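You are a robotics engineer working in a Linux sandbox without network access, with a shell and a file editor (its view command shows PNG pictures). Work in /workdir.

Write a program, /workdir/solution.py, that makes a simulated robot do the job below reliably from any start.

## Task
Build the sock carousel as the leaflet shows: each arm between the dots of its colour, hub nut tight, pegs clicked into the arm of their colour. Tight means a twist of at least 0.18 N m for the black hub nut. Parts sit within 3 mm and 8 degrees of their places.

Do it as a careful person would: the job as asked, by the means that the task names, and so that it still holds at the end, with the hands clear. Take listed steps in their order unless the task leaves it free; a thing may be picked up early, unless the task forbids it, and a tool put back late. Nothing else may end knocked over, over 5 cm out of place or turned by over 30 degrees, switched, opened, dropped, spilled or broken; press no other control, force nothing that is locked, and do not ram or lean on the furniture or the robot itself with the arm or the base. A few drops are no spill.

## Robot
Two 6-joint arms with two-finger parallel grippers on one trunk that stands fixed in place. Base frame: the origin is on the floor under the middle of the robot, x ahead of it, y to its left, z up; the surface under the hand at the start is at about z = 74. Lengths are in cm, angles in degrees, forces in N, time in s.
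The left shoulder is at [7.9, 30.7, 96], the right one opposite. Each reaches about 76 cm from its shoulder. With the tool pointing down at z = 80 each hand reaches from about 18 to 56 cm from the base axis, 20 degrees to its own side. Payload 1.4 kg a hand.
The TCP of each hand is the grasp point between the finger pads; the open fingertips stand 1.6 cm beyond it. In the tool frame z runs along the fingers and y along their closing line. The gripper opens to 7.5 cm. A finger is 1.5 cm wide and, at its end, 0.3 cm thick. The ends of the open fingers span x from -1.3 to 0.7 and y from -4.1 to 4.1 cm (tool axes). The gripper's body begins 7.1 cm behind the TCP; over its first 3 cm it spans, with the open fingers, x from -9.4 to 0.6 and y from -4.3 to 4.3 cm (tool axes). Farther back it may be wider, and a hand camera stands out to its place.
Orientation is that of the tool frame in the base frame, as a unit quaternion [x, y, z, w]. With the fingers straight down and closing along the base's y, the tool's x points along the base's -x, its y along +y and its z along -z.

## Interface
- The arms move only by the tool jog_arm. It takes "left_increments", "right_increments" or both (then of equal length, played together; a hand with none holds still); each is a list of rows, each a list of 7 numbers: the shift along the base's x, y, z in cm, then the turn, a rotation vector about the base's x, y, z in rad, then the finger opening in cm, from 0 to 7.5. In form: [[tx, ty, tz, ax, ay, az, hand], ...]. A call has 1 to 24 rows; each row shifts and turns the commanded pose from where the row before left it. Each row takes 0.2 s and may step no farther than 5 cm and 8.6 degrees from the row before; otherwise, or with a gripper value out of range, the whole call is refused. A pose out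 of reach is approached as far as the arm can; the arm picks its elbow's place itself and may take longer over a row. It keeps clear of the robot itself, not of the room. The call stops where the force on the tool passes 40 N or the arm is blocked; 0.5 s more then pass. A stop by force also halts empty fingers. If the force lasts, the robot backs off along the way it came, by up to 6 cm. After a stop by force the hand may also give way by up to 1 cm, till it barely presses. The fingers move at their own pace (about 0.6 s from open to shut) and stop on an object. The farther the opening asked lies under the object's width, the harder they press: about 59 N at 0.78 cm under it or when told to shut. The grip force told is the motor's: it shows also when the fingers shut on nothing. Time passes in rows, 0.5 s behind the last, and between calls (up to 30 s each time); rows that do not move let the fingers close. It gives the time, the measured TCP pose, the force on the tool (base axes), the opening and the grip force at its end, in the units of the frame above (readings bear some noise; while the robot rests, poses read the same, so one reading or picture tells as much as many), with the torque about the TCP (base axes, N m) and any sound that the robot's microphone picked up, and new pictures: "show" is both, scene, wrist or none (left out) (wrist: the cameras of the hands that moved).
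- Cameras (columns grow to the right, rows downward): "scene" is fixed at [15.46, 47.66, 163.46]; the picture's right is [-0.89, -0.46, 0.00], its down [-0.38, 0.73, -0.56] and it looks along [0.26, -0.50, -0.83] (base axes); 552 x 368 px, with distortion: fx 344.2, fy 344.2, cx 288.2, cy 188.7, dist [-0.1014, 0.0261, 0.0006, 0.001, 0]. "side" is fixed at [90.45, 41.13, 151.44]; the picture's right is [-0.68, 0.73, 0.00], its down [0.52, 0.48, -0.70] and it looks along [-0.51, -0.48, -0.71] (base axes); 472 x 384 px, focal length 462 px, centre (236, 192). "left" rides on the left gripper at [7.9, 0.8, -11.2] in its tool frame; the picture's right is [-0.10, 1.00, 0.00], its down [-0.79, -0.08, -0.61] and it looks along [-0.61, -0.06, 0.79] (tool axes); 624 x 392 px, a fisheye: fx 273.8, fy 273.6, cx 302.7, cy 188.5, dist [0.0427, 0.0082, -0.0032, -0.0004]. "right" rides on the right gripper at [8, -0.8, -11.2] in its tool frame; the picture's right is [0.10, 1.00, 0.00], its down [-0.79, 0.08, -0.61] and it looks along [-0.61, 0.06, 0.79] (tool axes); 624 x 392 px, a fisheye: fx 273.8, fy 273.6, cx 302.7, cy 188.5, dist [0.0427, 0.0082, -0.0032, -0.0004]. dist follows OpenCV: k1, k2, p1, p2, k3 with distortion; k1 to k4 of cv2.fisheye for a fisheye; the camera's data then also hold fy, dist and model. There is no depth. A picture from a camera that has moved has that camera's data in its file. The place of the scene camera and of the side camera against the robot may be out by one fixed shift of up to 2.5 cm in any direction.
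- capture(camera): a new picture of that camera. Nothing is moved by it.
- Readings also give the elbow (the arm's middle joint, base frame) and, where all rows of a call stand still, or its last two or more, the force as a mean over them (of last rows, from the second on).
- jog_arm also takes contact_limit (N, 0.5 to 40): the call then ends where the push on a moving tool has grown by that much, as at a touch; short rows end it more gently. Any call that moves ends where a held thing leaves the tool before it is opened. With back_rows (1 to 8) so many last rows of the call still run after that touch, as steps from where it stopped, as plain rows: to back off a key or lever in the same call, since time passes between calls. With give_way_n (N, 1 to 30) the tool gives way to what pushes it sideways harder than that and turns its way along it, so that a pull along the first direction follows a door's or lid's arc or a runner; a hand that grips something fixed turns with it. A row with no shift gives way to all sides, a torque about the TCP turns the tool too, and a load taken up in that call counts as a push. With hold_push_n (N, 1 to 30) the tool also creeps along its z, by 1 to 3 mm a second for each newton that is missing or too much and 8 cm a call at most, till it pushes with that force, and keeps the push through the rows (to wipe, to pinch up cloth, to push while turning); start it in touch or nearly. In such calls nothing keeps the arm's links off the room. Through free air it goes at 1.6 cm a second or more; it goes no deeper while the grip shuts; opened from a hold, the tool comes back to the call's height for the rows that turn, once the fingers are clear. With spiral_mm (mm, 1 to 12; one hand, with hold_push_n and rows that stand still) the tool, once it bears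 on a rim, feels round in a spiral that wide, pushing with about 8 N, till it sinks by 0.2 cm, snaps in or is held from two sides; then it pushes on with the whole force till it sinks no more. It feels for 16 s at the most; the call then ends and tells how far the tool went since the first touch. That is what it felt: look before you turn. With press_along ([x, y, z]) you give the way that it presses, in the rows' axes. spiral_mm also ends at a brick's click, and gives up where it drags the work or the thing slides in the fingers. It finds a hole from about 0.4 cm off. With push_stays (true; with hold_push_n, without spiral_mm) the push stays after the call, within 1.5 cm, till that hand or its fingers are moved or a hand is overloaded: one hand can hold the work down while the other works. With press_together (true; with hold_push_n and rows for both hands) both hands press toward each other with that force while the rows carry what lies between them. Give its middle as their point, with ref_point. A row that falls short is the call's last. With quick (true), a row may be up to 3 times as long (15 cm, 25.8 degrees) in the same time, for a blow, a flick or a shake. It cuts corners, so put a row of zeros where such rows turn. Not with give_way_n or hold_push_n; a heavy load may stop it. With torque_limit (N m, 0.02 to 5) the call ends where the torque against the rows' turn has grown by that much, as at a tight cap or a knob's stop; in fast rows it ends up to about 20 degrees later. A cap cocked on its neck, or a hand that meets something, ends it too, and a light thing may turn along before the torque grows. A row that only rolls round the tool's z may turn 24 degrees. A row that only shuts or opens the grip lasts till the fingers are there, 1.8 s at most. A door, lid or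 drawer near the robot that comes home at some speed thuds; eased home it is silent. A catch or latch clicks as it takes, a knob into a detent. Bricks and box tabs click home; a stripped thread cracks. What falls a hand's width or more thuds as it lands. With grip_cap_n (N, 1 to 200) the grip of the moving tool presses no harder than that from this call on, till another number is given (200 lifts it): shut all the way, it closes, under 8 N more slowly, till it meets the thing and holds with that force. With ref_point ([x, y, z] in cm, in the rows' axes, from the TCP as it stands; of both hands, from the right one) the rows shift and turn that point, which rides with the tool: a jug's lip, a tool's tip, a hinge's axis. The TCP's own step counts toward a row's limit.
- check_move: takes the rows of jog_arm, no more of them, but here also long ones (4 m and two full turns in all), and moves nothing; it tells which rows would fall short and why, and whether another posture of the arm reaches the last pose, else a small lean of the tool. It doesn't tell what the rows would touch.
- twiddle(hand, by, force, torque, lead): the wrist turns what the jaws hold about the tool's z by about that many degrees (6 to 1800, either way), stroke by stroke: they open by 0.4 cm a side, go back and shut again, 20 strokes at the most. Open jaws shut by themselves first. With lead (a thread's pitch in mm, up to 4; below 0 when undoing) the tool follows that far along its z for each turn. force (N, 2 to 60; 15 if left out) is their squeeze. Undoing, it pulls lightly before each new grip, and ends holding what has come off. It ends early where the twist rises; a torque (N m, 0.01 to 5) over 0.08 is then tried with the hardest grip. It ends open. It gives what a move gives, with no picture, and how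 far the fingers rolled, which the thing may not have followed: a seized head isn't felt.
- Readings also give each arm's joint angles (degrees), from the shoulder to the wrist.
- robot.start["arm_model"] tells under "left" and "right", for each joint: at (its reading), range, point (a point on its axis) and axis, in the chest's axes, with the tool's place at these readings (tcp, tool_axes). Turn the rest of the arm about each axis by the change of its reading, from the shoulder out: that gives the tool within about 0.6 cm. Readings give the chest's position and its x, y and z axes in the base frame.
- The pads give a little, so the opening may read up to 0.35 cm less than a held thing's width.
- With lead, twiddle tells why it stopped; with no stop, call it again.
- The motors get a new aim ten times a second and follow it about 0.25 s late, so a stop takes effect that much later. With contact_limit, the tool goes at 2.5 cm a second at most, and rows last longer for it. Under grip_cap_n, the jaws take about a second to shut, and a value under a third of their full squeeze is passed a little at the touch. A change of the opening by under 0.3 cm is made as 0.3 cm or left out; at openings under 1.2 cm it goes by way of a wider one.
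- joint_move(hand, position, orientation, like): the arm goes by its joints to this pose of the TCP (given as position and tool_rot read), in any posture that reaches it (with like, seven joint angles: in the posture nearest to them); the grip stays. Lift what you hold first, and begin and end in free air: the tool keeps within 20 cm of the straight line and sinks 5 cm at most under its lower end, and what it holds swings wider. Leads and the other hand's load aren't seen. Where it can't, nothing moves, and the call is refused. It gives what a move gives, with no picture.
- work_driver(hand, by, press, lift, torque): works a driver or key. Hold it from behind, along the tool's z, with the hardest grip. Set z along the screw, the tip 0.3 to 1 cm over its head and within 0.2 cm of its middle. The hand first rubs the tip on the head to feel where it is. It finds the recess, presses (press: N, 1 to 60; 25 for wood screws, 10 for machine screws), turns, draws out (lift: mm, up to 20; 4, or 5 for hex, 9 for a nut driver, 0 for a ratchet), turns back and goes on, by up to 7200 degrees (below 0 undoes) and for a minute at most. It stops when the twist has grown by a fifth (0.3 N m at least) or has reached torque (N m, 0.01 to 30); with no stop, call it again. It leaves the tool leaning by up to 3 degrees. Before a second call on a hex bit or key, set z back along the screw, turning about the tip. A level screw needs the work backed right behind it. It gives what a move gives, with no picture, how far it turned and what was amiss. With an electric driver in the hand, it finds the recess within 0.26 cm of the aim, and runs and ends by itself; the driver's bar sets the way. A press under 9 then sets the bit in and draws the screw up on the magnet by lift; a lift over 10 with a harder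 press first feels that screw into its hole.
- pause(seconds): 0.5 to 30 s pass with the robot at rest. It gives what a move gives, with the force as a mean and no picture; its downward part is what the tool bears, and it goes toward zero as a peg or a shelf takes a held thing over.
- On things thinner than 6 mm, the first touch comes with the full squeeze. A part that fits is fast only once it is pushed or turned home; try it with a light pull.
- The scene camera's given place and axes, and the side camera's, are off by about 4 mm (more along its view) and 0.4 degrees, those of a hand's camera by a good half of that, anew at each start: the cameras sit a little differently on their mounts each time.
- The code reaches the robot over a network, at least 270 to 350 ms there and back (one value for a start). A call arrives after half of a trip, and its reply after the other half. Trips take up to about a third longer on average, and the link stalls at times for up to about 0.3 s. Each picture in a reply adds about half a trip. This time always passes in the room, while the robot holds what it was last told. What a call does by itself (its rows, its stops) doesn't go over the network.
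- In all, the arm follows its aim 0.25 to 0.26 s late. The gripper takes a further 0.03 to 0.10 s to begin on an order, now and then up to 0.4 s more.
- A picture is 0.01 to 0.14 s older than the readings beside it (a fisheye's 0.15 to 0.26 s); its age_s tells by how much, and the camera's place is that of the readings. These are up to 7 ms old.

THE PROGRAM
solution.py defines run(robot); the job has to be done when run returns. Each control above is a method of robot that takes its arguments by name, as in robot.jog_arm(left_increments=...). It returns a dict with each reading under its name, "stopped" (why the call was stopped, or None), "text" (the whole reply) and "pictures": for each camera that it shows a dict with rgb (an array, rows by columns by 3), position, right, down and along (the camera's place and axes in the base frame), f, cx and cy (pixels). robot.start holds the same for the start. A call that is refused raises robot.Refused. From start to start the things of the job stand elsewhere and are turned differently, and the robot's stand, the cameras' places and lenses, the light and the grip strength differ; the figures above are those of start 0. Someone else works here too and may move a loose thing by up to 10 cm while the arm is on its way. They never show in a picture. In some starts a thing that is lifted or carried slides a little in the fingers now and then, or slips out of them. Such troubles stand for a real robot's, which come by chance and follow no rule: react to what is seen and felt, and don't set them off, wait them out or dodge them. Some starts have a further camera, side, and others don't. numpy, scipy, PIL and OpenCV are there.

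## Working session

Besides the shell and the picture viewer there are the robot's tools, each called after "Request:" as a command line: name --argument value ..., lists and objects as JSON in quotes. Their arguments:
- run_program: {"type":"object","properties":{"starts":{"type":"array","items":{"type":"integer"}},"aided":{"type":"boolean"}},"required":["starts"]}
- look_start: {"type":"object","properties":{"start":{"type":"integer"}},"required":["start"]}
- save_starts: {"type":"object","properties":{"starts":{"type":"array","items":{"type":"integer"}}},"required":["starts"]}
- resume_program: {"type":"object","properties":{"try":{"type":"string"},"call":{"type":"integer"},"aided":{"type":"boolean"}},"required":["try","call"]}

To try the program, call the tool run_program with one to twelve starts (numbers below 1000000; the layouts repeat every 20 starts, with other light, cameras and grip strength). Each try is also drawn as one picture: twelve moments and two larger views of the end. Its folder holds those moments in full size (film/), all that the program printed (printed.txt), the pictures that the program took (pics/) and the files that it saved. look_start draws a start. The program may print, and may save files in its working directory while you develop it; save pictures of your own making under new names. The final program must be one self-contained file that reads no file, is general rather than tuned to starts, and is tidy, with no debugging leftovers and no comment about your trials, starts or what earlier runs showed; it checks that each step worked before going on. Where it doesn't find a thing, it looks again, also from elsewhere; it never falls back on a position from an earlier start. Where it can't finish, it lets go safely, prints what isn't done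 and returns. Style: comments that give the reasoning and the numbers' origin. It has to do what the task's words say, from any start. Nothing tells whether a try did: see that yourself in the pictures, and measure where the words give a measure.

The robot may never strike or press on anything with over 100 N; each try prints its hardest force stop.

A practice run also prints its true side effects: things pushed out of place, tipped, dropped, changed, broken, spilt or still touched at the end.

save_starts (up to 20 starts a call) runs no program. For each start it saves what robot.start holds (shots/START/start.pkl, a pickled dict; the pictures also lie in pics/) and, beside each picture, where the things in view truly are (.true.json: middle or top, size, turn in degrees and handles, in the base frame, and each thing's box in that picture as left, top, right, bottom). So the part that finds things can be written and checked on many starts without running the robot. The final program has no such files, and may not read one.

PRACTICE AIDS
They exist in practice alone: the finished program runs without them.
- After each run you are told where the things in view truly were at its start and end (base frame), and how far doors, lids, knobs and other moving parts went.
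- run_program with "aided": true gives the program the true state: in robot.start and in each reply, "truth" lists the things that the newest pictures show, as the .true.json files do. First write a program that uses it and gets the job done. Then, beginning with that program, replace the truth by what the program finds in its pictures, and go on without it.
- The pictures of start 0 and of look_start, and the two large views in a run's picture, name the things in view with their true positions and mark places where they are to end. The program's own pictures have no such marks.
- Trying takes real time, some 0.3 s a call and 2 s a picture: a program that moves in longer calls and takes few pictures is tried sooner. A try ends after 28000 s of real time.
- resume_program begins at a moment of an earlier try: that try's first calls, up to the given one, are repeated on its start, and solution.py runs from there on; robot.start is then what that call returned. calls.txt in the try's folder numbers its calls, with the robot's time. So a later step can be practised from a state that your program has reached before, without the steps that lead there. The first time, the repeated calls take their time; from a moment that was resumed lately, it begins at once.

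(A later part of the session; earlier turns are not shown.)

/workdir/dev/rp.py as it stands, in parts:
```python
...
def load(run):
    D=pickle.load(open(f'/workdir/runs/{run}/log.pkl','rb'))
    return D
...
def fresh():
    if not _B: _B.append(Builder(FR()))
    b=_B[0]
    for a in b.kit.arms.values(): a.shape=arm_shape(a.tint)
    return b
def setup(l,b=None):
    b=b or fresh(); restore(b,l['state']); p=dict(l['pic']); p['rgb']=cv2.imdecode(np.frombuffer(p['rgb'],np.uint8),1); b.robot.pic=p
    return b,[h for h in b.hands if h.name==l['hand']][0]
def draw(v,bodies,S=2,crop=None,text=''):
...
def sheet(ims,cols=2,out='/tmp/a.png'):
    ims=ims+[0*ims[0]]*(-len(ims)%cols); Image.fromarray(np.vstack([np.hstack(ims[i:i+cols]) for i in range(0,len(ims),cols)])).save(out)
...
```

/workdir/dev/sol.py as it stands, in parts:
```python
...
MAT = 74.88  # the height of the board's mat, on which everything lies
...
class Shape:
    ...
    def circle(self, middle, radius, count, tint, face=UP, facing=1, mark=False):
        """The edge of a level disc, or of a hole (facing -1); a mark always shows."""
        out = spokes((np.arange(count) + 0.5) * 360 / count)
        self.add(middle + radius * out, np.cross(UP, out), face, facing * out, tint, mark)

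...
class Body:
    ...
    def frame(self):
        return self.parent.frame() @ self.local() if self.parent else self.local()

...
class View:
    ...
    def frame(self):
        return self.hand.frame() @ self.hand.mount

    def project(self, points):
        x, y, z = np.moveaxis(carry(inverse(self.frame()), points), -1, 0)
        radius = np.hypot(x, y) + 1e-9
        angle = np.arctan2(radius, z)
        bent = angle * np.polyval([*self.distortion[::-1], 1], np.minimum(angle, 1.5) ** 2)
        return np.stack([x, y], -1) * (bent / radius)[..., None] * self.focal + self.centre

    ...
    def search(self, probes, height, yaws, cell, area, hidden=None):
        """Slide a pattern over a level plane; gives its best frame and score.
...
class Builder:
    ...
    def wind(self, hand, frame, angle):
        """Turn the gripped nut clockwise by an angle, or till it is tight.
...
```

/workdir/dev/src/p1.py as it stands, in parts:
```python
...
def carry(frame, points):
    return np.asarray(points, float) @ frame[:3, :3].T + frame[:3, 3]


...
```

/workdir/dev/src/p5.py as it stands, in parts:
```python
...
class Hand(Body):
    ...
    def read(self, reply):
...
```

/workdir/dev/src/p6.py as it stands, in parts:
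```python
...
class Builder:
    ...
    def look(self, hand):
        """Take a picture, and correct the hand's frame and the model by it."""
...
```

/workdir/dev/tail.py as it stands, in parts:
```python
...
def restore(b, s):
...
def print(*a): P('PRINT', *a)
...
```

```bash
cd /workdir; for s in 202 205 207 119; do echo "== $s"; python - $s <<'P'
import re,sys
L=open(f'runs/035_start{sys.argv[1]}/log.txt').read().split('\n'); sw=None; wind=[]
for l in L:
    if 'wind F15' in l: wind.append(re.findall(r'([-\d.]+)\]',l)[-1])
    if 'PRINT' in l or 'TEXT' in l and 'snap' not in l: print(l[:170])
    if 'DRAW' in l:
        a=re.findall(r'\[([^\[]*?)\]',l)
        if a[1]!=a[2]: print(l)
    if 'SWIVEL' in l: sw=l
    elif sw and ' look' in l:
        print(sw,'|',re.search(r'sup \S+',l)[0],re.sub(r'\s+',' ',l[l.index('wheel'):]).split('est-true')[0].replace('0. ','0 ')); sw=None
print(len(wind),wind[:4],wind[-8:])
P
done | sed 's/true \[[^]]*\]//; s/ [a-z]* peg \([0-9]*\/\)/ \1/' | cut -c1-200
```

```text
== 202
[ 192  436.8]   DRAW [49.85 -1.39] [48.29 -1.7 ] home [47.45 -1.63]
[ 244  565.1]   DRAW [48.34 -1.44] [47.88 -1.69] home [47.45 -1.63]
[ 420  977.2]   SWIVEL left orange peg 14.5 -> 0.8 | sup 0.95 wheel [47.96 -1.56] -0.9 103/105 22/23 off [ 0 -0 0 0.24 0.45 1.58]  yaw -31.0 tilt 0 
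[ 444 1029.4]   SWIVEL left red peg -45.1 -> -0.2 | sup 0.93 wheel [48. -1.72] -0.8 119/119 11/14 off [ 0 0 0 -0.05 0.13 1.21]  yaw -91.0 tilt 0 
[ 473 1095.2]   SWIVEL right yellow peg -0.7 -> -0.6 | sup 0.93 wheel [48. -1.63] -0.9 111/112 13/15 off [-0 0.01 0 -0.54 0.03 -0.49]  yaw 29.0 tilt 0 
[ 500 1154.5]   SWIVEL right green peg 44.7 -> 0.4 | sup 0.91 wheel [48.04 -1.45] -0.9 120/120 12/13 off [-0 0.01 0 -0.2 -0.02 -1.14]  yaw 89.0 tilt 1 
[ 527 1219.4]   SWIVEL left purple peg 74.8 -> 0.3 | sup 0.95 wheel [48.13 -1.57] -0.8 134/139 32/32 off [-0.01 -0.01 0 -0 -1.01 3.92] 
[ 552 1270.7]   SWIVEL left blue peg 14.3 -> 0.6 | sup 0.94 wheel [48.11 -1.75] -0.7 141/147 27/27 off [ 0 0.01 0 -0.34 0.11 0.3 ]  yaw -31.0 tilt 0 
[ 579 1330.1]   SWIVEL left yellow peg 59.7 -> 4.9 | sup 0.98 wheel [48.05 -1.42] -0.3 67/67 29/30 off [ 0.01 0.02 0 -0.65 0.98 2.48]  yaw 26.0 tilt 1 
[ 593 1364.1]   SWIVEL right yellow peg 5.6 -> 0.6 | sup 0.99 wheel [48.04 -1.36] -0.3 54/55 30/30 off [ 0.01 0.01 0 -0.57 1. -2.7 ]  yaw 31.0 tilt 1 
[ 619 1418.4]   SWIVEL right orange peg -60.3 -> -4.4 | sup 0.97 wheel [48.08 -1.51] 0.0 79/79 28/31 off [-0 0.02 0 -0.45 0.27 -1.71]  yaw -26.0 tilt 0 
[ 630 1438.0]   SWIVEL right orange peg -0.8 -> -0.7 | sup 0.97 wheel [48.12 -1.44] 0.3 53/53 29/31 off [-0 0 0 -0.12 -0 -1.9 ]  yaw -28.0 tilt 0 
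[ 656 1490.8]   SWIVEL right purple peg -0.4 -> -0.3 | sup 0.93 wheel [48.22 -1.32] 0.2 154/167 14/15 off [-0 -0.01 0 0.41 -0.15 -0.54] 
[ 683 1553.2]   SWIVEL left green peg -60.1 -> -0.5 | sup 0.91 wheel [48.23 -1.44] 0.2 139/145 13/13 off [ 0 -0 0 -0.06 0.33 0.67]  yaw -89.0 tilt 1 
[ 707 1610.5]   SWIVEL right red peg 59.6 -> 0.5 | sup 0.88 wheel [48.22 -1.27] 0.3 137/148 11/11 off [-0 0 0 -0.13 -0.36 -1.46]  yaw 89.0 tilt 0 
[ 735 1672.2]   SWIVEL right blue peg -75.0 -> -1.0 | sup 0.93 wheel [48.25 -1.39] 0.2 137/146 14/14 off [ 0 0 0 -0.03 0.32 0.84]  yaw -28.0 tilt 1 
[ 738 1681.0] PRINT The carousel is built.
79 ['0.14', '0.1', '0.12', '0.09'] ['0.12', '0.1', '0.11', '0.2', '0.23', '0.1', '0.45', '0.74']
== 205
[ 206  474.7]   DRAW [48.3   6.14] [46.48  6.02] home [45.88  5.95]
[ 354  831.8]   DRAW [46.73  6.2 ] [46.53  6.09] home [45.88  5.95]
[ 429  986.2]   SWIVEL right yellow peg -15.3 -> -0.6 | sup 0.90 wheel [46.8 6.42] -0.3 101/103 26/27 off [-0 0.01 0 -0.16 -0.36 -2.74]  yaw 30.0 tilt 1 
[ 454 1038.7]   SWIVEL right green peg 44.3 -> 0.5 | sup 0.90 wheel [46.84 6.55] -0.3 109/112 22/23 off [ 0 -0 0 -0.34 0.29 -0.97]  yaw 90.0 tilt 1 
[ 483 1108.2]   SWIVEL left red peg -60.0 -> -0.3 | sup 0.92 wheel [46.87 6.38] -0.0 116/120 12/14 off [0 0.01 0 0.03 0.23 1.97]  yaw -89.0 tilt 0 
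[ 510 1166.6]   SWIVEL left purple peg 59.9 -> 0.7 | sup 0.94 wheel [46.93 6.49] -0.1 136/143 32/32 off [-0.01 -0 0 -0.11 -0.99 3.65] 
[ 534 1214.3]   SWIVEL left orange peg -0.2 -> -0.0 | sup 0.93 wheel [46.97 6.49] 0.2 107/108 13/15 off [ 0 0 0 -0.34 0.17 0.44]  yaw -29.0 tilt 0 
[ 559 1265.5]   SWIVEL left blue peg -0.2 -> -0.1 | sup 0.94 wheel [47.07 6.41] 0.1 151/158 28/28 off [-0 -0 0 -0.25 -0.84 2.69]  yaw -30.0 tilt 0 
[ 587 1327.1]   SWIVEL right orange peg -60.5 -> -15.4 | sup 0.98 wheel [47.06 6.58] 0.2 64/66 34/36 off [ 0 0.02 0 -0.05 0.78 -2.41]  yaw -14.0 tilt 1 
[ 603 1364.7]   SWIVEL left orange peg -20.6 -> -0.6 | sup 0.97 wheel [47.07 6.56] 0.2 71/71 29/29 off [-0 -0.01 0 -0.3 0.07 2.49]  yaw -29.0 tilt 1 
[ 628 1414.9]   SWIVEL left yellow peg 45.0 -> 0.6 | sup 0.98 wheel [47.13 6.6 ] -0.0 84/84 25/25 off [ 0 0 0 -0.6 0.15 3.15]  yaw 30.0 tilt 1 
[ 656 1473.9]   SWIVEL right purple peg -14.9 -> -0.7 | sup 0.93 wheel [47.24 6.56] -0.1 147/156 17/17 off [ 0 -0 0 0.27 0.06 -0.66] 
[ 683 1530.1]   SWIVEL right blue peg -75.4 -> -0.6 | sup 0.94 wheel [47.24 6.49] -0.1 145/151 16/16 off [-0 -0 0 0.29 -0.2 0.63]  yaw -30.0 tilt 0 
[ 712 1596.7]   SWIVEL left green peg -75.1 -> -0.3 | sup 0.93 wheel [47.24 6.42] -0.2 139/148 11/11 off [ 0 0 0 -0.52 0.16 1.19]  yaw -89.0 tilt 1 
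[ 739 1657.8]   SWIVEL right red peg 59.7 -> 0.7 | sup 0.89 wheel [47.21 6.65] 0.1 131/142 14/14 off [-0 0 0 -0.08 -0.45 -1.31]  yaw 89.0 tilt 0 
[ 742 1667.2] PRINT The carousel is built.
72 ['0.12', '0.11', '0.06', '0.05'] ['0.06', '0.08', '0.06', '0.04', '0.11', '0.21', '0.36', '0.49']
== 207
[ 409  911.3]   SWIVEL left red peg -29.7 -> -0.5 | sup 0.94 wheel [ 45.1 -16.73] 0.9 100/101 28/29 off [ 0 -0 0 0.63 0.5 2.92]  yaw -88.0 tilt 1 
[ 435  965.8]   SWIVEL left yellow peg 75.1 -> 44.4 | sup 0.93 wheel [ 45.31 -16.81] 0.5 100/109 43/43 off [-0.02 -0.01 0 0.18 -2.13 2.76]  yaw -13.0 tilt 1 
[ 448  998.9]   SWIVEL right yellow peg 44.3 -> 0.2 | sup 0.88 wheel [ 45.31 -16.82] 0.4 127/136 13/13 off [ 0 -0.01 0 0.83 0.12 -0.33]  yaw 31.0 tilt 1 
[ 471 1045.3]   SWIVEL right purple peg 14.7 -> 0.3 | sup 0.92 wheel [ 45.35 -16.81] 0.4 143/150 27/28 off [ 0.01 -0 0 -0.27 0.99 -0.72] 
[ 497 1098.5]   SWIVEL right green peg 59.9 -> 0.2 | sup 0.87 wheel [ 45.35 -16.73] 0.6 118/125 10/10 off [ 0 -0 0 -0.42 0.02 0.86]  yaw 90.0 tilt 1 
[ 524 1155.2]   SWIVEL right blue peg -60.1 -> -1.0 | sup 0.93 wheel [ 45.36 -16.85] 0.5 167/174 22/22 off [0 0.01 0 0.21 0.59 0.42]  yaw -28.0 tilt 0 
[ 552 1213.3]   SWIVEL right orange peg -45.7 -> -0.9 | sup 0.90 wheel [ 45.32 -16.84] 0.4 132/140 14/14 off [-0 0 0 -0.39 -0.13 0.1 ]  yaw -29.0 tilt 0 
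[ 577 1262.2]   SWIVEL right orange peg -60.6 -> -53.4 | sup 0.90 wheel [ 45.31 -16.69] 0.4 34/40 39/42 off [-0.01 -0.02 0 -0.55 -1.34 -3.23]  yaw 24.0 tilt 1 
[ 588 1284.2]   SWIVEL right orange peg -48.6 -> -0.6 | sup 0.94 wheel [ 45.74 -16.73] 1.9 99/101 21/25 off [-0.01 0 0 -0.49 -1.03 -1.84]  yaw -27.0 tilt 1 
[ 623 1361.6]   SWIVEL left purple peg -89.7 -> -47.3 | sup 0.97 wheel [ 45.91 -16.95] 2.6 48/48 37/39 off [-0 0.02 0 -0.43 -1.05 2.59] 
[ 637 1397.5]   SWIVEL right purple peg -45.3 -> -0.7 | sup 0.94 wheel [ 45.89 -16.83] 2.4 157/162 21/21 off [-0 0.01 0 -3.66 -0.65 1.35] 
[ 662 1446.6]   SWIVEL right yellow peg 15.1 -> 0.8 | sup 0.95 wheel [ 45.83 -16.99] 2.6 94/96 29/31 off [-0.01 0 0 0.96 -0.69 -1.83]  yaw 33.0 tilt 1 
[ 691 1512.2]   SWIVEL left green peg -45.1 -> -0.4 | sup 0.92 wheel [ 45.87 -16.93] 2.4 142/151 13/13 off [ 0 0.01 0 -0.38 -0.09 1.31]  yaw -86.0 tilt 0 
[ 716 1563.7]   SWIVEL left blue peg 30.0 -> 0.5 | sup 0.94 wheel [ 45.89 -17.08] 2.5 139/146 14/15 off [ 0 0.01 0 0.21 -0.11 1.31]  yaw -28.0 tilt 0 
[ 743 1624.2]   SWIVEL right red peg 89.8 -> 0.3 | sup 0.89 wheel [ 45.88 -16.94] 2.6 137/146 14/14 off [ 0 -0.01 0 0.62 0.26 -1.66]  yaw 92.0 tilt 1 
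[ 746 1633.3] PRINT The carousel is built.
75 ['0.11', '0.15', '0.09', '0.07'] ['0.08', '0.09', '0.09', '0.1', '0.07', '0.35', '0.4', '0.59']
== 119
[  70  167.3] PRINT the yellow arm is not where it was
[ 196  454.0] PRINT the nut is not where it was
[ 225  507.7]   DRAW [48.64 -8.42] [47.41 -8.13] home [46.35 -8.18]
[ 258  572.8]   DRAW [47.4  -8.16] [47.52 -8.07] home [46.35 -8.18]
[ 291  637.7]   DRAW [47.39 -8.14] [47.44 -8.13] home [46.35 -8.18]
[ 324  702.9]   DRAW [47.28 -8.31] [47.37 -8.26] home [46.35 -8.18]
[ 357  767.4]   DRAW [47.24 -8.24] [47.37 -8.12] home [46.35 -8.18]
[ 390  832.3]   DRAW [47.23 -8.25] [47.36 -8.2 ] home [46.35 -8.18]
[ 423  898.1]   DRAW [47.18 -8.3 ] [46.62 -8.31] home [46.35 -8.18]
[ 564 1203.2]   SWIVEL left orange peg 14.9 -> 1.0 | sup 0.93 wheel [46.59 -8.5 ] -1.3 99/102 27/28 off [-0 0.01 0 -0.64 -0.78 3.24]  yaw -32.0 tilt 1 
[ 591 1260.0]   SWIVEL left red peg -44.8 -> -4.2 | sup 0.89 wheel [46.8 -8.79] -1.2 93/96 26/27 off [0 0 0 0.26 0.13 3.2 ]  yaw -87.0 tilt 0 
[ 605 1294.8]   SWIVEL right red peg -4.1 -> -0.7 | sup 0.92 wheel [46.75 -8.85] -1.0 174/181 10/11 off [ 0 0 0 -0.1 0.23 -0.08]  yaw -91.0 tilt 0 
[ 638 1375.4]   SWIVEL left yellow peg 74.7 -> 28.2 | sup 0.96 wheel [46.83 -8.74] -1.2 86/90 41/41 off [-0.02 0 0 0.16 -2.4 2.14]  yaw 1.0 tilt 0 
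[ 654 1413.9]   SWIVEL right yellow peg 30.4 -> 0.5 | sup 0.87 wheel [46.84 -8.53] -1.3 135/141 0/0 off [0 0 0 0 0 0.]  yaw 29.0 tilt 1 
[ 679 1464.4]   SWIVEL right purple peg -0.4 -> -0.1 | sup 0.94 wheel [46.87 -8.55] -1.3 145/153 21/21 off [-0 0.01 0 0.1 -0.15 -0.47] 
[ 711 1536.0]   SWIVEL right green peg 60.0 -> 0.5 | sup 0.90 wheel [46.86 -8.53] -1.2 124/126 9/11 off [-0 0.01 0 0.02 -0.17 -1.69]  yaw 89.0 tilt 1 
[ 738 1596.7]   SWIVEL right blue peg -60.5 -> -1.1 | sup 0.92 wheel [46.86 -8.64] -1.1 157/166 25/25 off [ 0.01 -0.01 0 0.37 0.98 -1.81]  yaw -30.0 tilt 1 
[ 769 1666.1]   SWIVEL left purple peg -89.9 -> -39.5 | sup 0.97 wheel [46.92 -8.81] -0.8 64/64 33/35 off [ 0 0 0 -0.04 0.47 -1.1 ] 
[ 783 1701.7]   SWIVEL right purple peg -34.2 -> -0.7 | sup 0.93 wheel [46.96 -8.68] -0.9 148/153 12/12 off [-0 0.01 0 -0.68 -0.19 -1.11] 
[ 810 1756.9]   SWIVEL right yellow peg -0.6 -> -0.3 | sup 0.98 wheel [46.93 -8.59] -0.8 98/99 28/29 off [-0 0 0 0.54 -0.25 -2.77]  yaw 29.0 tilt 0 
[ 836 1814.1]   SWIVEL left blue peg 15.4 -> 0.4 | sup 0.92 wheel [46.97 -8.81] -0.7 148/159 15/16 off [ 0 0 0 -0.02 0.26 1.33]  yaw -31.0 tilt 0 
[ 864 1874.7]   SWIVEL left green peg -45.1 -> -0.3 | sup 0.90 wheel [47.02 -8.7 ] -0.7 141/151 11/11 off [ 0 0 0 -0.1 -0.02 -0.17]  yaw -90.0 tilt 0 
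[ 893 1944.1]   SWIVEL right orange peg -45.3 -> -0.6 | sup 0.95 wheel [46.96 -8.72] -0.8 109/110 21/22 off [-0 -0 0 0.09 -0.12 -2.97]  yaw -31.0 tilt 0 
[ 919 1998.1]   SWIVEL right red peg 74.8 -> 0.3 | sup 0.90 wheel [46.97 -8.56] -0.7 150/158 8/8 off [ 0 -0 0 0.26 0.26 -1.51]  yaw 88.0 tilt 0 
[ 922 2007.4] PRINT The carousel is built.
188 ['0.15', '0.19', '0.11', '0.19'] ['0.12', '0.1', '0.07', '0.12', '0.11', '0.12', '0.37', '0.68']
```

```bash
cd /workdir; awk '/^\[ *6(2[3-9]|3[0-9]) /' runs/035_start207/log.txt | cut -c1-210; echo; awk '/^\[ *(19[0-9]|2[0-2][0-9]) /' runs/035_start119/log.txt | grep -v "wind\|route" | cut -c1-210; cd dev; cat > tl.py <<'P'
from rp import *
for run in sys.argv[1:]:
    L=load(run); b=fresh(); R={}
    for l in L['log']:
        restore(b,l['state'])
        for p in b.kit.pegs:
            if p in b.fitted and p.offset.any(): R.setdefault(p,[]).append((p.spread@p.offset)[3:])
    print(run,' '.join(f'{p.tint[:2]}{np.median(v[-12:],0).round(1)}' for p,v in R.items()))
    T=[l['truth'] for l in L['log'] if l['truth']]
    if T: print('  true tilts',[(t['name'][:2],t['tilt']) for t in T[-1] if 'peg' in t['name']])
P
python tl.py 035_start202 035_start205 035_start207 035_start119
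```

```text
[ 623 1361.6]   SWIVEL left purple peg -89.7 -> -47.3
[ 624 1361.6]   look162 l sup 0.97 corr [ 0.07  0.12 -0.22  0.7  -0.    0.31] wheel [ 45.91 -16.95] 2.6 48/48 purple peg 37/39 off [-0.    0.02  0.   -0.43 -1.05  2.59] 
[ 624 1361.6] ==== STEP purple peg
[ 624 1361.6]   route room 10.7 rows 31 top 97.2
[ 626 1372.3]   route room 10.9 rows 25 top 96.0
[ 629 1380.2]   look163 r sup 0.87 corr [-0.07 -0.29  0.16 -0.28 -0.4  -0.22] wheel [ 45.9  -16.92] 2.9 152/156 purple peg 30/34 off [-0.01  0.    0.   -0.71 -1.99 -2.65] 
[ 630 1384.5]     stroke [-0.09  0.05  0.31 -0.06  0.63  0.12]
[ 631 1384.5]   look164 r sup 0.91 corr [ 0.03 -0.02  0.   -0.01 -0.03  0.12] wheel [ 45.91 -16.92] 2.9 127/129 purple peg 36/36 off [-0.01  0.01  0.   -0.55 -1.13 -3.45] 
[ 631 1384.5]   settled [-0.09 -0.05  0.31  0.75  0.28  1.36] q [ 17.97  17.25 112.18  50.91   5.17  61.4 ] lag [0.45 0.92 0.33 0.05 0.85 0.65]
[ 633 1389.4]   width 1.12
[ 634 1393.1]     wind F3 [-5.0, -0.6, 3.1] [0.02, 0.07, 0.1] yaw 34
[ 636 1395.5]   width 3.01
[ 637 1397.5]   SWIVEL right purple peg -45.3 -> -0.7
[ 638 1397.5]   look165 r sup 0.94 corr [-0.02  0.23 -0.07  0.17  0.07 -0.  ] wheel [ 45.89 -16.83] 2.4 157/162 purple peg 21/21 off [-0.    0.01  0.   -3.66 -0.65  1.35] 
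[ 638 1397.5] ==== STEP yellow peg
[ 638 1397.5]   pick right yellow peg lean 25 [-19.26  52.54  68.68  38.77   7.34  18.64]
[ 638 1397.5]   route room 3.9 rows 14 top 89.3

[ 190  440.7]   width 5.36
[ 191  442.6] ==== STEP nut
[ 194  449.6]   look68 r sup 0.82 corr [-0.06  0.38 -0.24 -0.11 -0.3   0.46] wheel [48.64 -8.4 ] 0.1 131/131 nut 11/56 off [ 0.05 -0.05 -0.58  0.    0.    0.  ] z 2.63
[ 195  454.0]     stroke [-0.02  0.01  0.66 -0.1  -0.27  0.02]
[ 196  454.0]   look69 r sup 0.86 corr [ 0.09 -0.37  0.27 -0.12 -0.04 -0.33] wheel [48.62 -8.44] 0.1 124/126 nut 20/54 off [ 0.08 -0.05 -0.96  0.    0.    0.  ] z 2.25
[ 196  454.0] PRINT the nut is not where it was
[ 196  454.0] ==== STEP nut
[ 198  457.4]   look70 r sup 0.88 corr [ 0.08  0.07 -0.07  0.06 -0.15  0.05] wheel [48.63 -8.44] 0.1 129/131 nut 29/55 off [ 0.08 -0.06 -0.99  0.    0.    0.  ] z 2.22
[ 199  461.8]     stroke [-0.04 -0.14  0.69 -0.14 -0.23  0.01]
[ 200  461.8]   look71 r sup 0.88 corr [-0.07 -0.05  0.05 -0.11  0.2  -0.02] wheel [48.63 -8.4 ] 0.2 122/122 nut 31/54 off [ 0.07 -0.05 -1.05  0.    0.    0.  ] z 2.16
[ 201  466.2]     stroke [-0.04  0.14 -0.08 -0.06 -0.16  0.1 ]
[ 202  466.2]   look72 r sup 0.89 corr [ 0.01 -0.01  0.    0.04  0.04  0.08] wheel [48.64 -8.42] 0.2 117/119 nut 20/41 off [ 0.07 -0.05 -1.05  0.    0.    0.  ] z 2.16
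[ 202  466.2]   settled [-0.04  0.14 -0.08 -0.02 -0.12  0.18] q [ 24.73  47.86  72.82  57.65  15.02 102.12] lag [ 0.51  1.91  0.46 -0.93  1.08  0.59]
[ 204  471.1]   width 3.15
[ 225  507.7]   DRAW [48.64 -8.42] [47.41 -8.13] home [46.35 -8.18]
[ 227  510.3]   width 5.43
035_start202 or[-0.   0.1 -0. ] re[-0.   0.1 -0.2] ye[ 0.   0.2 -0.7] gr[-0.   0.3  0.5] pu[-0.  -0.1 -0. ] bl[ 0.  -0.  -0.9] ye[-0.2  0.2  0.3] or[-0.5  0.2  0.3] pu[-0.  -0.1 -0.6] gr[-0.1  0.3  1.1] re[-0.2 -0.  -0. ]
  true tilts [('re', 0), ('re', 0), ('or', 0), ('or', 0), ('ye', 0), ('ye', 0), ('gr', 0), ('gr', 0), ('bl', 1), ('bl', 0)]
035_start205 ye[-0.   0.  -0.1] gr[0. 0. 0.] re[-0.2 -0.2  0.1] pu[ 0.1 -0.3  0. ] or[-0.1 -0.1 -0.2] bl[-0.  -0.   0.6] or[-0.1 -0.   0.4] ye[-0.1  0.1  0.9] pu[ 0.1  0.  -0.7] bl[0.3 0.2 1. ] gr[-0.8 -0.6  1.5]
  true tilts [('re', 0), ('re', 0), ('or', 0), ('or', 0), ('ye', 0), ('ye', 0), ('gr', 0), ('gr', 0), ('bl', 0), ('bl', 0)]
035_start207 re[-0.1  0.1  0.5] ye[0.  0.  0.5] pu[ 0.1 -0.2 -0.4] gr[0.1 0.5 0.1] bl[ 0.1 -0.1  1.3] or[-0.1 -0.1 -1. ] or[0.  0.1 0.1] pu[-0.5 -0.4 -0. ] ye[ 0.1 -0.2 -0.4] gr[-0.4  0.3 -0.3] bl[ 0.1 -0.1 -0. ]
  true tilts [('re', 0), ('re', 1), ('or', 0), ('or', 0), ('ye', 0), ('ye', 0), ('gr', 0), ('gr', 0), ('bl', 0), ('bl', 0)]
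035_start119 or[ 0.1 -0.2 -0.3] re[ 0.1 -0.   0.5] ye[-0.1 -0.3 -0.1] pu[-0.1 -0.1 -1.5] gr[0.  0.  0.4] bl[-0.  -0.1  0.4] pu[-0.2 -0.2 -0.5] ye[-0.  -0.  -0.6] bl[0.3 0.2 1.6] gr[-0.2 -0.1 -0.2] or[0.3 0.  0.3]
  true tilts [('re', 0), ('re', 0), ('or', 0), ('or', 0), ('ye', 0), ('ye', 0), ('gr', 0), ('gr', 0), ('bl', 0), ('bl', 0)]
```

```bash
cd /workdir/dev; sed -n 30,60p rp.py; grep "nut" ../runs/035_start119/log.txt | grep look | sed 's/sup.*wheel.*nut/nut/' | cut -c1-110 | head -40; python rp.py 035_start119 68,69,71,72 4 2 240,70,400,200
```

```text
    if crop: im=im[int(crop[1]*S):int(crop[3]*S),int(crop[0]*S):int(crop[2]*S)].copy()
    cv2.putText(im,text,(4,14),0,.5,(255,255,0),1); return im
def sheet(ims,cols=2,out='/tmp/a.png'):
    ims=ims+[0*ims[0]]*(-len(ims)%cols); Image.fromarray(np.vstack([np.hstack(ims[i:i+cols]) for i in range(0,len(ims),cols)])).save(out)
def show(run,ns,S=1,cols=2,crop=None,fit=True):
    L=load(run)['log']; ims=[]
    for l in L:
        if l['n'] in ns:
            b,h=setup(l)
            try: v=b.look(h) if fit else h.picture()
            except Trouble as t: print(l['n'],t); v=h.picture()
            ims.append(draw(v,b.kit.known if fit else [],S,crop,f"{l['n']} {l['where'][-2:]}"))
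    sheet(ims,cols)
if __name__=='__main__':
    a=sys.argv; show(a[1],list(map(int,a[2].split(','))),float(a[3]) if len(a)>3 else 1,int(a[4]) if len(a)>4 else 2,tuple(map(int,a[5].split(','))) if len(a)>5 and a[5]!='-' else None,len(a)<=6)
[ 174  408.2]   look61 r nut 42/58 off [0. 0. 0. 0. 0. 0.] z 0.00
[ 176  412.6]   look62 r nut 44/54 off [0. 0. 0. 0. 0. 0.] z 0.00
[ 178  416.9]   look63 r nut 45/55 off [0. 0. 0. 0. 0. 0.] z 0.00
[ 181  421.9]   look64 r nut 42/44 off [0. 0. 0. 0. 0. 0.] z -0.00
[ 184  429.4]   look65 r nut 37/44 off [0. 0. 0. 0. 0. 0.] z 8.23
[ 186  433.9]   look66 r nut 39/44 off [0. 0. 0. 0. 0. 0.] z 5.44
[ 188  437.3]   look67 r nut 38/44 off [0. 0. 0. 0. 0. 0.] z 3.27
[ 194  449.6]   look68 r nut 11/56 off [ 0.05 -0.05 -0.58  0.    0.    0.  ] z 2.63
[ 196  454.0]   look69 r nut 20/54 off [ 0.08 -0.05 -0.96  0.    0.    0.  ] z 2.25
[ 198  457.4]   look70 r nut 29/55 off [ 0.08 -0.06 -0.99  0.    0.    0.  ] z 2.22
[ 200  461.8]   look71 r nut 31/54 off [ 0.07 -0.05 -1.05  0.    0.    0.  ] z 2.16
[ 202  466.2]   look72 r nut 20/41 off [ 0.07 -0.05 -1.05  0.    0.    0.  ] z 2.16
[ 231  522.5]   look73 r nut 35/56 off [-0.   -0.02  0.04  0.    0.    0.  ] z 2.09
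[ 233  526.9]   look74 r nut 22/40 off [-0.01 -0.02 -0.01  0.    0.    0.  ] z 2.05
[ 235  531.2]   look75 r nut 25/41 off [-0.01 -0.01 -0.    0.    0.    0.  ] z 2.05
[ 264  587.6]   look76 r nut 21/42 off [-0.02 -0.01 -0.02  0.    0.    0.  ] z 1.99
[ 266  592.0]   look77 r nut 20/38 off [-0.02 -0.03  0.01  0.    0.    0.  ] z 2.02
[ 268  596.4]   look78 r nut 24/39 off [-0.03 -0.02 -0.01  0.    0.    0.  ] z 2.00
[ 297  652.9]   look79 r nut 34/56 off [ 0.02 -0.    0.11  0.    0.    0.  ] z 2.12
[ 299  657.2]   look80 r nut 20/40 off [0.01 0.01 0.04 0.   0.   0.  ] z 2.05
[ 301  661.6]   look81 r nut 26/41 off [0.01 0.02 0.04 0.   0.   0.  ] z 2.05
[ 330  717.4]   look82 r nut 31/55 off [0.01 0.   0.1  0.   0.   0.  ] z 2.11
[ 332  721.8]   look83 r nut 20/39 off [-0.01 -0.    0.03  0.    0.    0.  ] z 2.04
[ 334  726.2]   look84 r nut 24/41 off [0.   0.01 0.06 0.   0.   0.  ] z 2.07
[ 363  782.1]   look85 r nut 20/42 off [ 0.01 -0.02 -0.02  0.    0.    0.  ] z 1.99
[ 365  786.5]   look86 r nut 20/39 off [-0.01 -0.03 -0.04  0.    0.    0.  ] z 1.97
[ 367  790.9]   look87 r nut 27/41 off [-0.01 -0.04 -0.02  0.    0.    0.  ] z 1.99
[ 396  847.2]   look88 r nut 32/56 off [-0.   -0.    0.09  0.    0.    0.  ] z 2.10
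[ 398  851.6]   look89 r nut 21/40 off [0.   0.   0.04 0.   0.   0.  ] z 2.05
[ 400  856.0]   look90 r nut 25/41 off [ 0.01 -0.    0.07  0.    0.    0.  ] z 2.08
[ 429  912.7]   look91 r nut 33/56 off [0.   0.02 0.46 0.   0.   0.  ] z 2.47
[ 431  917.0]   look92 r nut 34/52 off [-0.01  0.01  0.46  0.    0.    0.  ] z 2.47
[ 433  921.5]   look93 r nut 40/53 off [0.01 0.   0.5  0.   0.   0.  ] z 2.51
[ 446  953.2]   look94 r nut 33/56 off [0.02 0.   0.03 0.   0.   0.  ] z 2.42
[ 448  957.6]   look95 r nut 33/52 off [ 0.02 -0.01  0.06  0.    0.    0.  ] z 2.45
[ 450  962.0]   look96 r nut 35/53 off [ 0.01 -0.01  0.03  0.    0.    0.  ] z 2.42
[ 463  993.6]   look97 r nut 31/55 off [ 0.01 -0.01  0.01  0.    0.    0.  ] z 2.33
[ 465  998.1]   look98 r nut 34/53 off [ 0.   -0.02  0.01  0.    0.    0.  ] z 2.32
[ 467 1002.5]   look99 r nut 40/52 off [ 0.01 -0.01  0.02  0.    0.    0.  ] z 2.33
[ 480 1034.8]   look100 r nut 31/56 off [ 0.02 -0.01  0.01  0.    0.    0.  ] z 2.23
```

View /tmp/a.png

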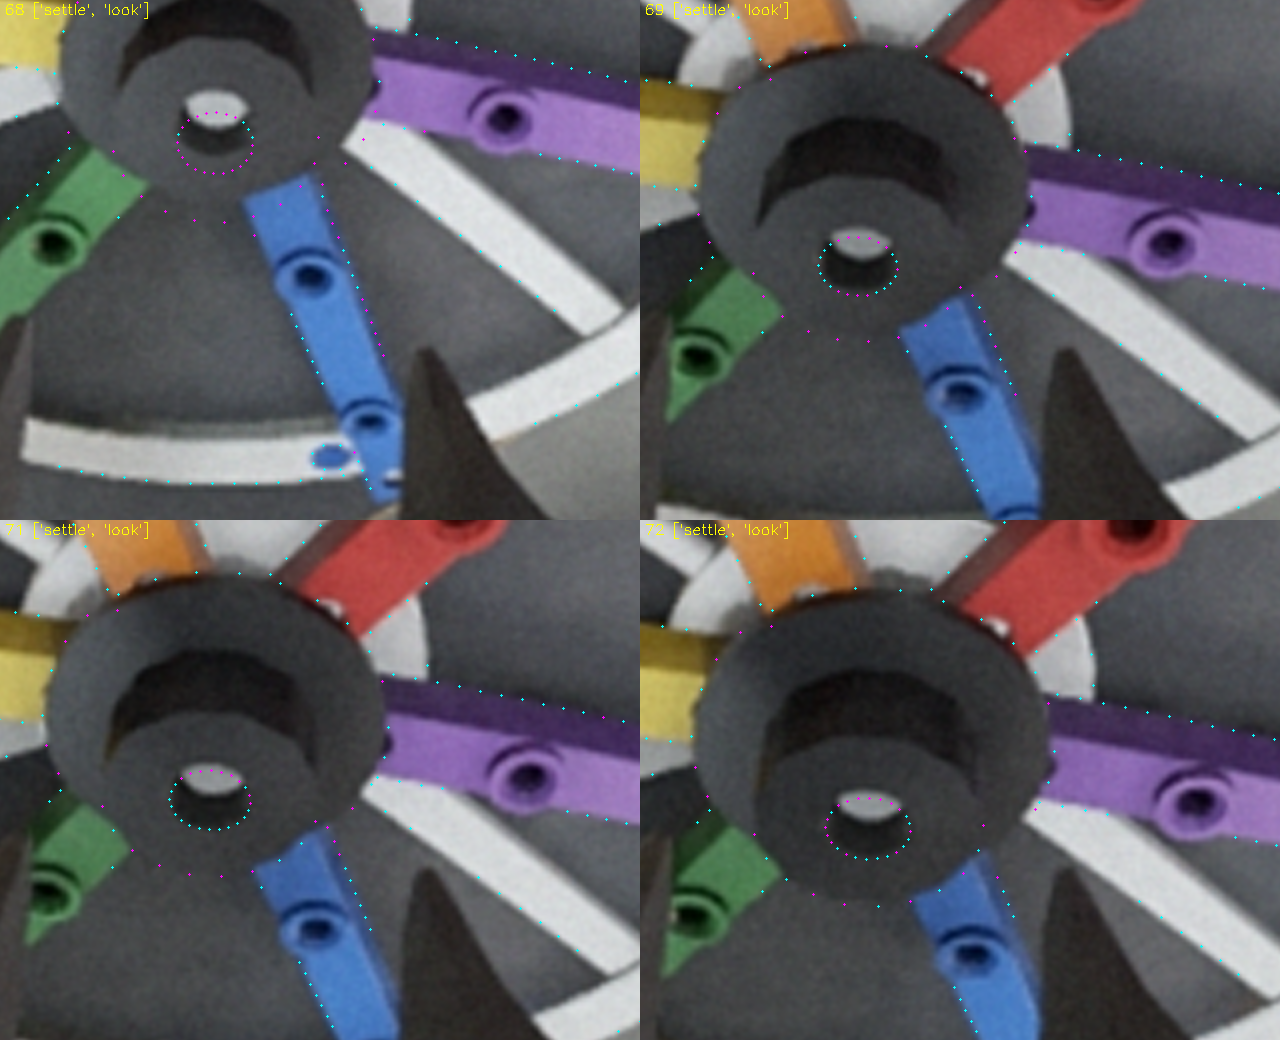

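```bash
cd /workdir/dev; grep "nut" ../runs/035_start119/log.txt | grep look | sed 's/sup.*wheel.*nut/nut/' | cut -c1-110 | tail -n +41; for s in 202 207; do grep "nut" ../runs/035_start$s/log.txt | grep look | sed 's/.*look\([0-9]*\).*nut \([0-9/]*\).* z /\1:\2:/' | tr '\n' ' '; echo; done; awk '/^\[ *(20[3-9]|23[6-9]|40[1-6]|43[4-9]) /' ../runs/035_start119/log.txt | cut -c1-120; python - <<'P'
from rp import *
ims=[]
for run,ns in (('035_start119',(66,67,68,71,88,91,93,109)),('035_start207',(62,63,64,65))):
    for l in load(run)['log']:
        if l['n'] in ns:
            b,h=setup(l); v=b.look(h); c=v.project(carry(b.kit.wheel.frame(),[0,0,3.5])).round(); c[1]=max(c[1],60)
            im=draw(v,[],3,(c[0]-65,c[1]-60,c[0]+65,c[1]+60),f"{run[-3:]} {l['n']} z {b.kit.nut.frame()[2,3]-MAT:.2f}")
            for z,col in ((4.01,(0,255,0)),(4.3,(255,0,0)),(5.21,(255,255,0))):
                p=(v.project(carry(b.kit.wheel.frame(),[0,0,z]))-c+[65.5,60.5])*3; cv2.circle(im,tuple(p.round().astype(int)),2,col,-1)
            ims.append(im)
sheet(ims,4)
P
```

```text
[ 482 1039.2]   look101 r nut 35/52 off [ 0.01 -0.01  0.    0.    0.    0.  ] z 2.22
[ 484 1043.6]   look102 r nut 39/53 off [ 0.   -0.01 -0.01  0.    0.    0.  ] z 2.21
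[ 512 1096.7]   look103 r nut 34/56 off [ 0.01 -0.    0.01  0.    0.    0.  ] z 2.11
[ 514 1101.1]   look104 r nut 19/40 off [ 0.01 -0.   -0.03  0.    0.    0.  ] z 2.07
[ 516 1105.4]   look105 r nut 25/41 off [ 0.01  0.   -0.01  0.    0.    0.  ] z 2.09
[ 535 1136.7]   look106 r nut 25/37 off [-0.01 -0.01 -0.02  0.    0.    0.  ] z 2.00
58:45/55:0.00 59:49/55:0.00 60:44/53:0.00 61:39/44:-0.00 62:35/44:8.22 63:36/44:5.58 64:37/44:4.89 65:31/44:3.23 66:30/55:3.19 67:28/54:3.20 68:30/55:3.23 69:36/55:3.13 70:39/52:3.14 71:35/53:3.17 72:37/55:3.03 73:37/52:3.04 74:38/53:3.03 75:32/56:2.94 76:38/52:2.90 77:36/53:2.92 78:34/56:2.82 79:37/52:2.77 80:42/53:2.81 81:30/56:2.73 82:39/53:2.70 83:40/53:2.70 84:31/55:2.64 85:42/53:2.60 86:31/55:2.52 87:40/53:2.51 88:31/55:2.43 89:35/53:2.41 90:33/55:2.30 91:37/53:2.30 92:30/53:2.19 93:35/53:2.19 94:32/57:2.10 95:21/41:2.07 96:29/41:2.02 
59:44/57:0.00 60:47/55:0.00 61:41/43:-0.00 62:38/44:8.21 63:40/44:5.31 64:35/44:3.16 65:31/55:3.29 66:36/55:3.23 67:37/53:3.21 68:34/55:3.17 69:33/55:3.12 70:30/55:3.12 71:33/55:3.06 72:32/55:3.00 73:33/55:2.96 74:32/55:2.90 75:31/55:2.88 76:32/55:2.85 77:28/55:2.77 78:32/55:2.75 79:34/55:2.68 80:39/55:2.67 81:28/55:2.66 82:33/55:2.63 83:29/55:2.56 84:39/55:2.52 85:29/55:2.45 86:35/55:2.42 87:30/55:2.33 88:32/55:2.31 89:29/55:2.22 90:31/55:2.20 91:29/55:2.12 92:19/41:2.04 93:22/42:2.00 
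[ 204  471.1]   width 3.15
[ 205  472.8]     wind F15 [5.4, 1.3, 13.8] [-0.26, 0.26, 0.15] yaw 117
[ 206  474.4]     wind F15 [5.5, 1.4, 13.1] [-0.14, 0.41, 0.19] yaw 107
[ 207  476.1]     wind F15 [0.9, 0.3, 14.9] [0.1, -0.26, 0.11] yaw 96
[ 208  477.8]     wind F15 [4.1, 1.4, 13.2] [0.1, 0.03, 0.19] yaw 87
[ 209  479.5]     wind F15 [3.1, 2.1, 11.8] [-0.15, 0.05, 0.17] yaw 76
[ 237  536.2]   width 3.27
[ 238  537.8]     wind F15 [4.9, 1.1, 13.4] [-0.1, 0.4, 0.17] yaw 117
[ 239  539.5]     wind F15 [4.3, 0.8, 10.8] [-0.18, 0.4, 0.17] yaw 107
[ 402  861.0]   width 3.19
[ 403  862.6]     wind F15 [5.3, 2.5, 13.3] [-0.21, 0.21, 0.15] yaw 117
[ 404  864.3]     wind F15 [5.7, 0.7, 13.6] [-0.07, 0.33, 0.19] yaw 107
[ 405  866.1]     wind F15 [4.5, 1.4, 13.3] [-0.01, 0.14, 0.18] yaw 97
[ 406  868.0]     wind F15 [4.4, 0.0, 14.0] [-0.06, 0.09, 0.08] yaw 87
[ 435  925.9]   width 3.27
[ 436  928.6]     wind F15 [4.8, 1.4, 12.0] [0.04, -0.12, 0.11] yaw 82
[ 437  931.1]     wind F15 [4.3, 1.5, 12.9] [-0.28, -0.07, 0.09] yaw 37
[ 438  933.6]     wind F15 [-3.9, -1.4, 14.3] [-0.16, -0.04, 0.11] yaw -8
[ 439  936.1]     wind F15 [-3.1, -2.5, 14.8] [-0.02, 0.1, 0.16] yaw -53Traceback (most recent call last):
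  File "<stdin>", line 7, in <module>
  File "/workdir/dev/rp.py", line 31, in draw
    cv2.putText(im,text,(4,14),0,.5,(255,255,0),1); return im
    ~~~~~~~~~~~^^^^^^^^^^^^^^^^^^^^^^^^^^^^^^^^^^^
cv2.error: OpenCV(4.12.0) :-1: error: (-5:Bad argument) in function 'putText'
> Overload resolution failed:
>  - Layout of the output array img is incompatible with cv::Mat
>  - Expected Ptr<cv::UMat> for argument 'img'
```

```bash
cd /workdir/dev; cat > nz.py <<'P'
from rp import *
ims=[]
for run,ns in (('035_start119',(66,67,68,71,88,91,93,105)),('035_start207',(64,65,66,93))):
    for l in load(run)['log']:
        if l['n'] in ns:
            b,h=setup(l); v=b.look(h); c=v.project(carry(b.kit.wheel.frame(),[0,0,3.5])).round(); c=np.clip(c,[65,60],[500,300])
            im=draw(v,[],3,(c[0]-65,c[1]-60,c[0]+65,c[1]+60),f"{run[-3:]} {l['n']} z {b.kit.nut.frame()[2,3]-MAT:.2f}")
            for z,col in ((4.01,(0,255,0)),(4.3,(255,0,0)),(5.21,(255,255,0))):
                p=(v.project(carry(b.kit.wheel.frame(),[0,0,z]))-c+[65.5,60.5])*3; cv2.circle(im,tuple(p.round().astype(int)),2,col,-1)
            ims.append(im)
sheet(ims,4)
P
python nz.py
```

```text
(no output)
```

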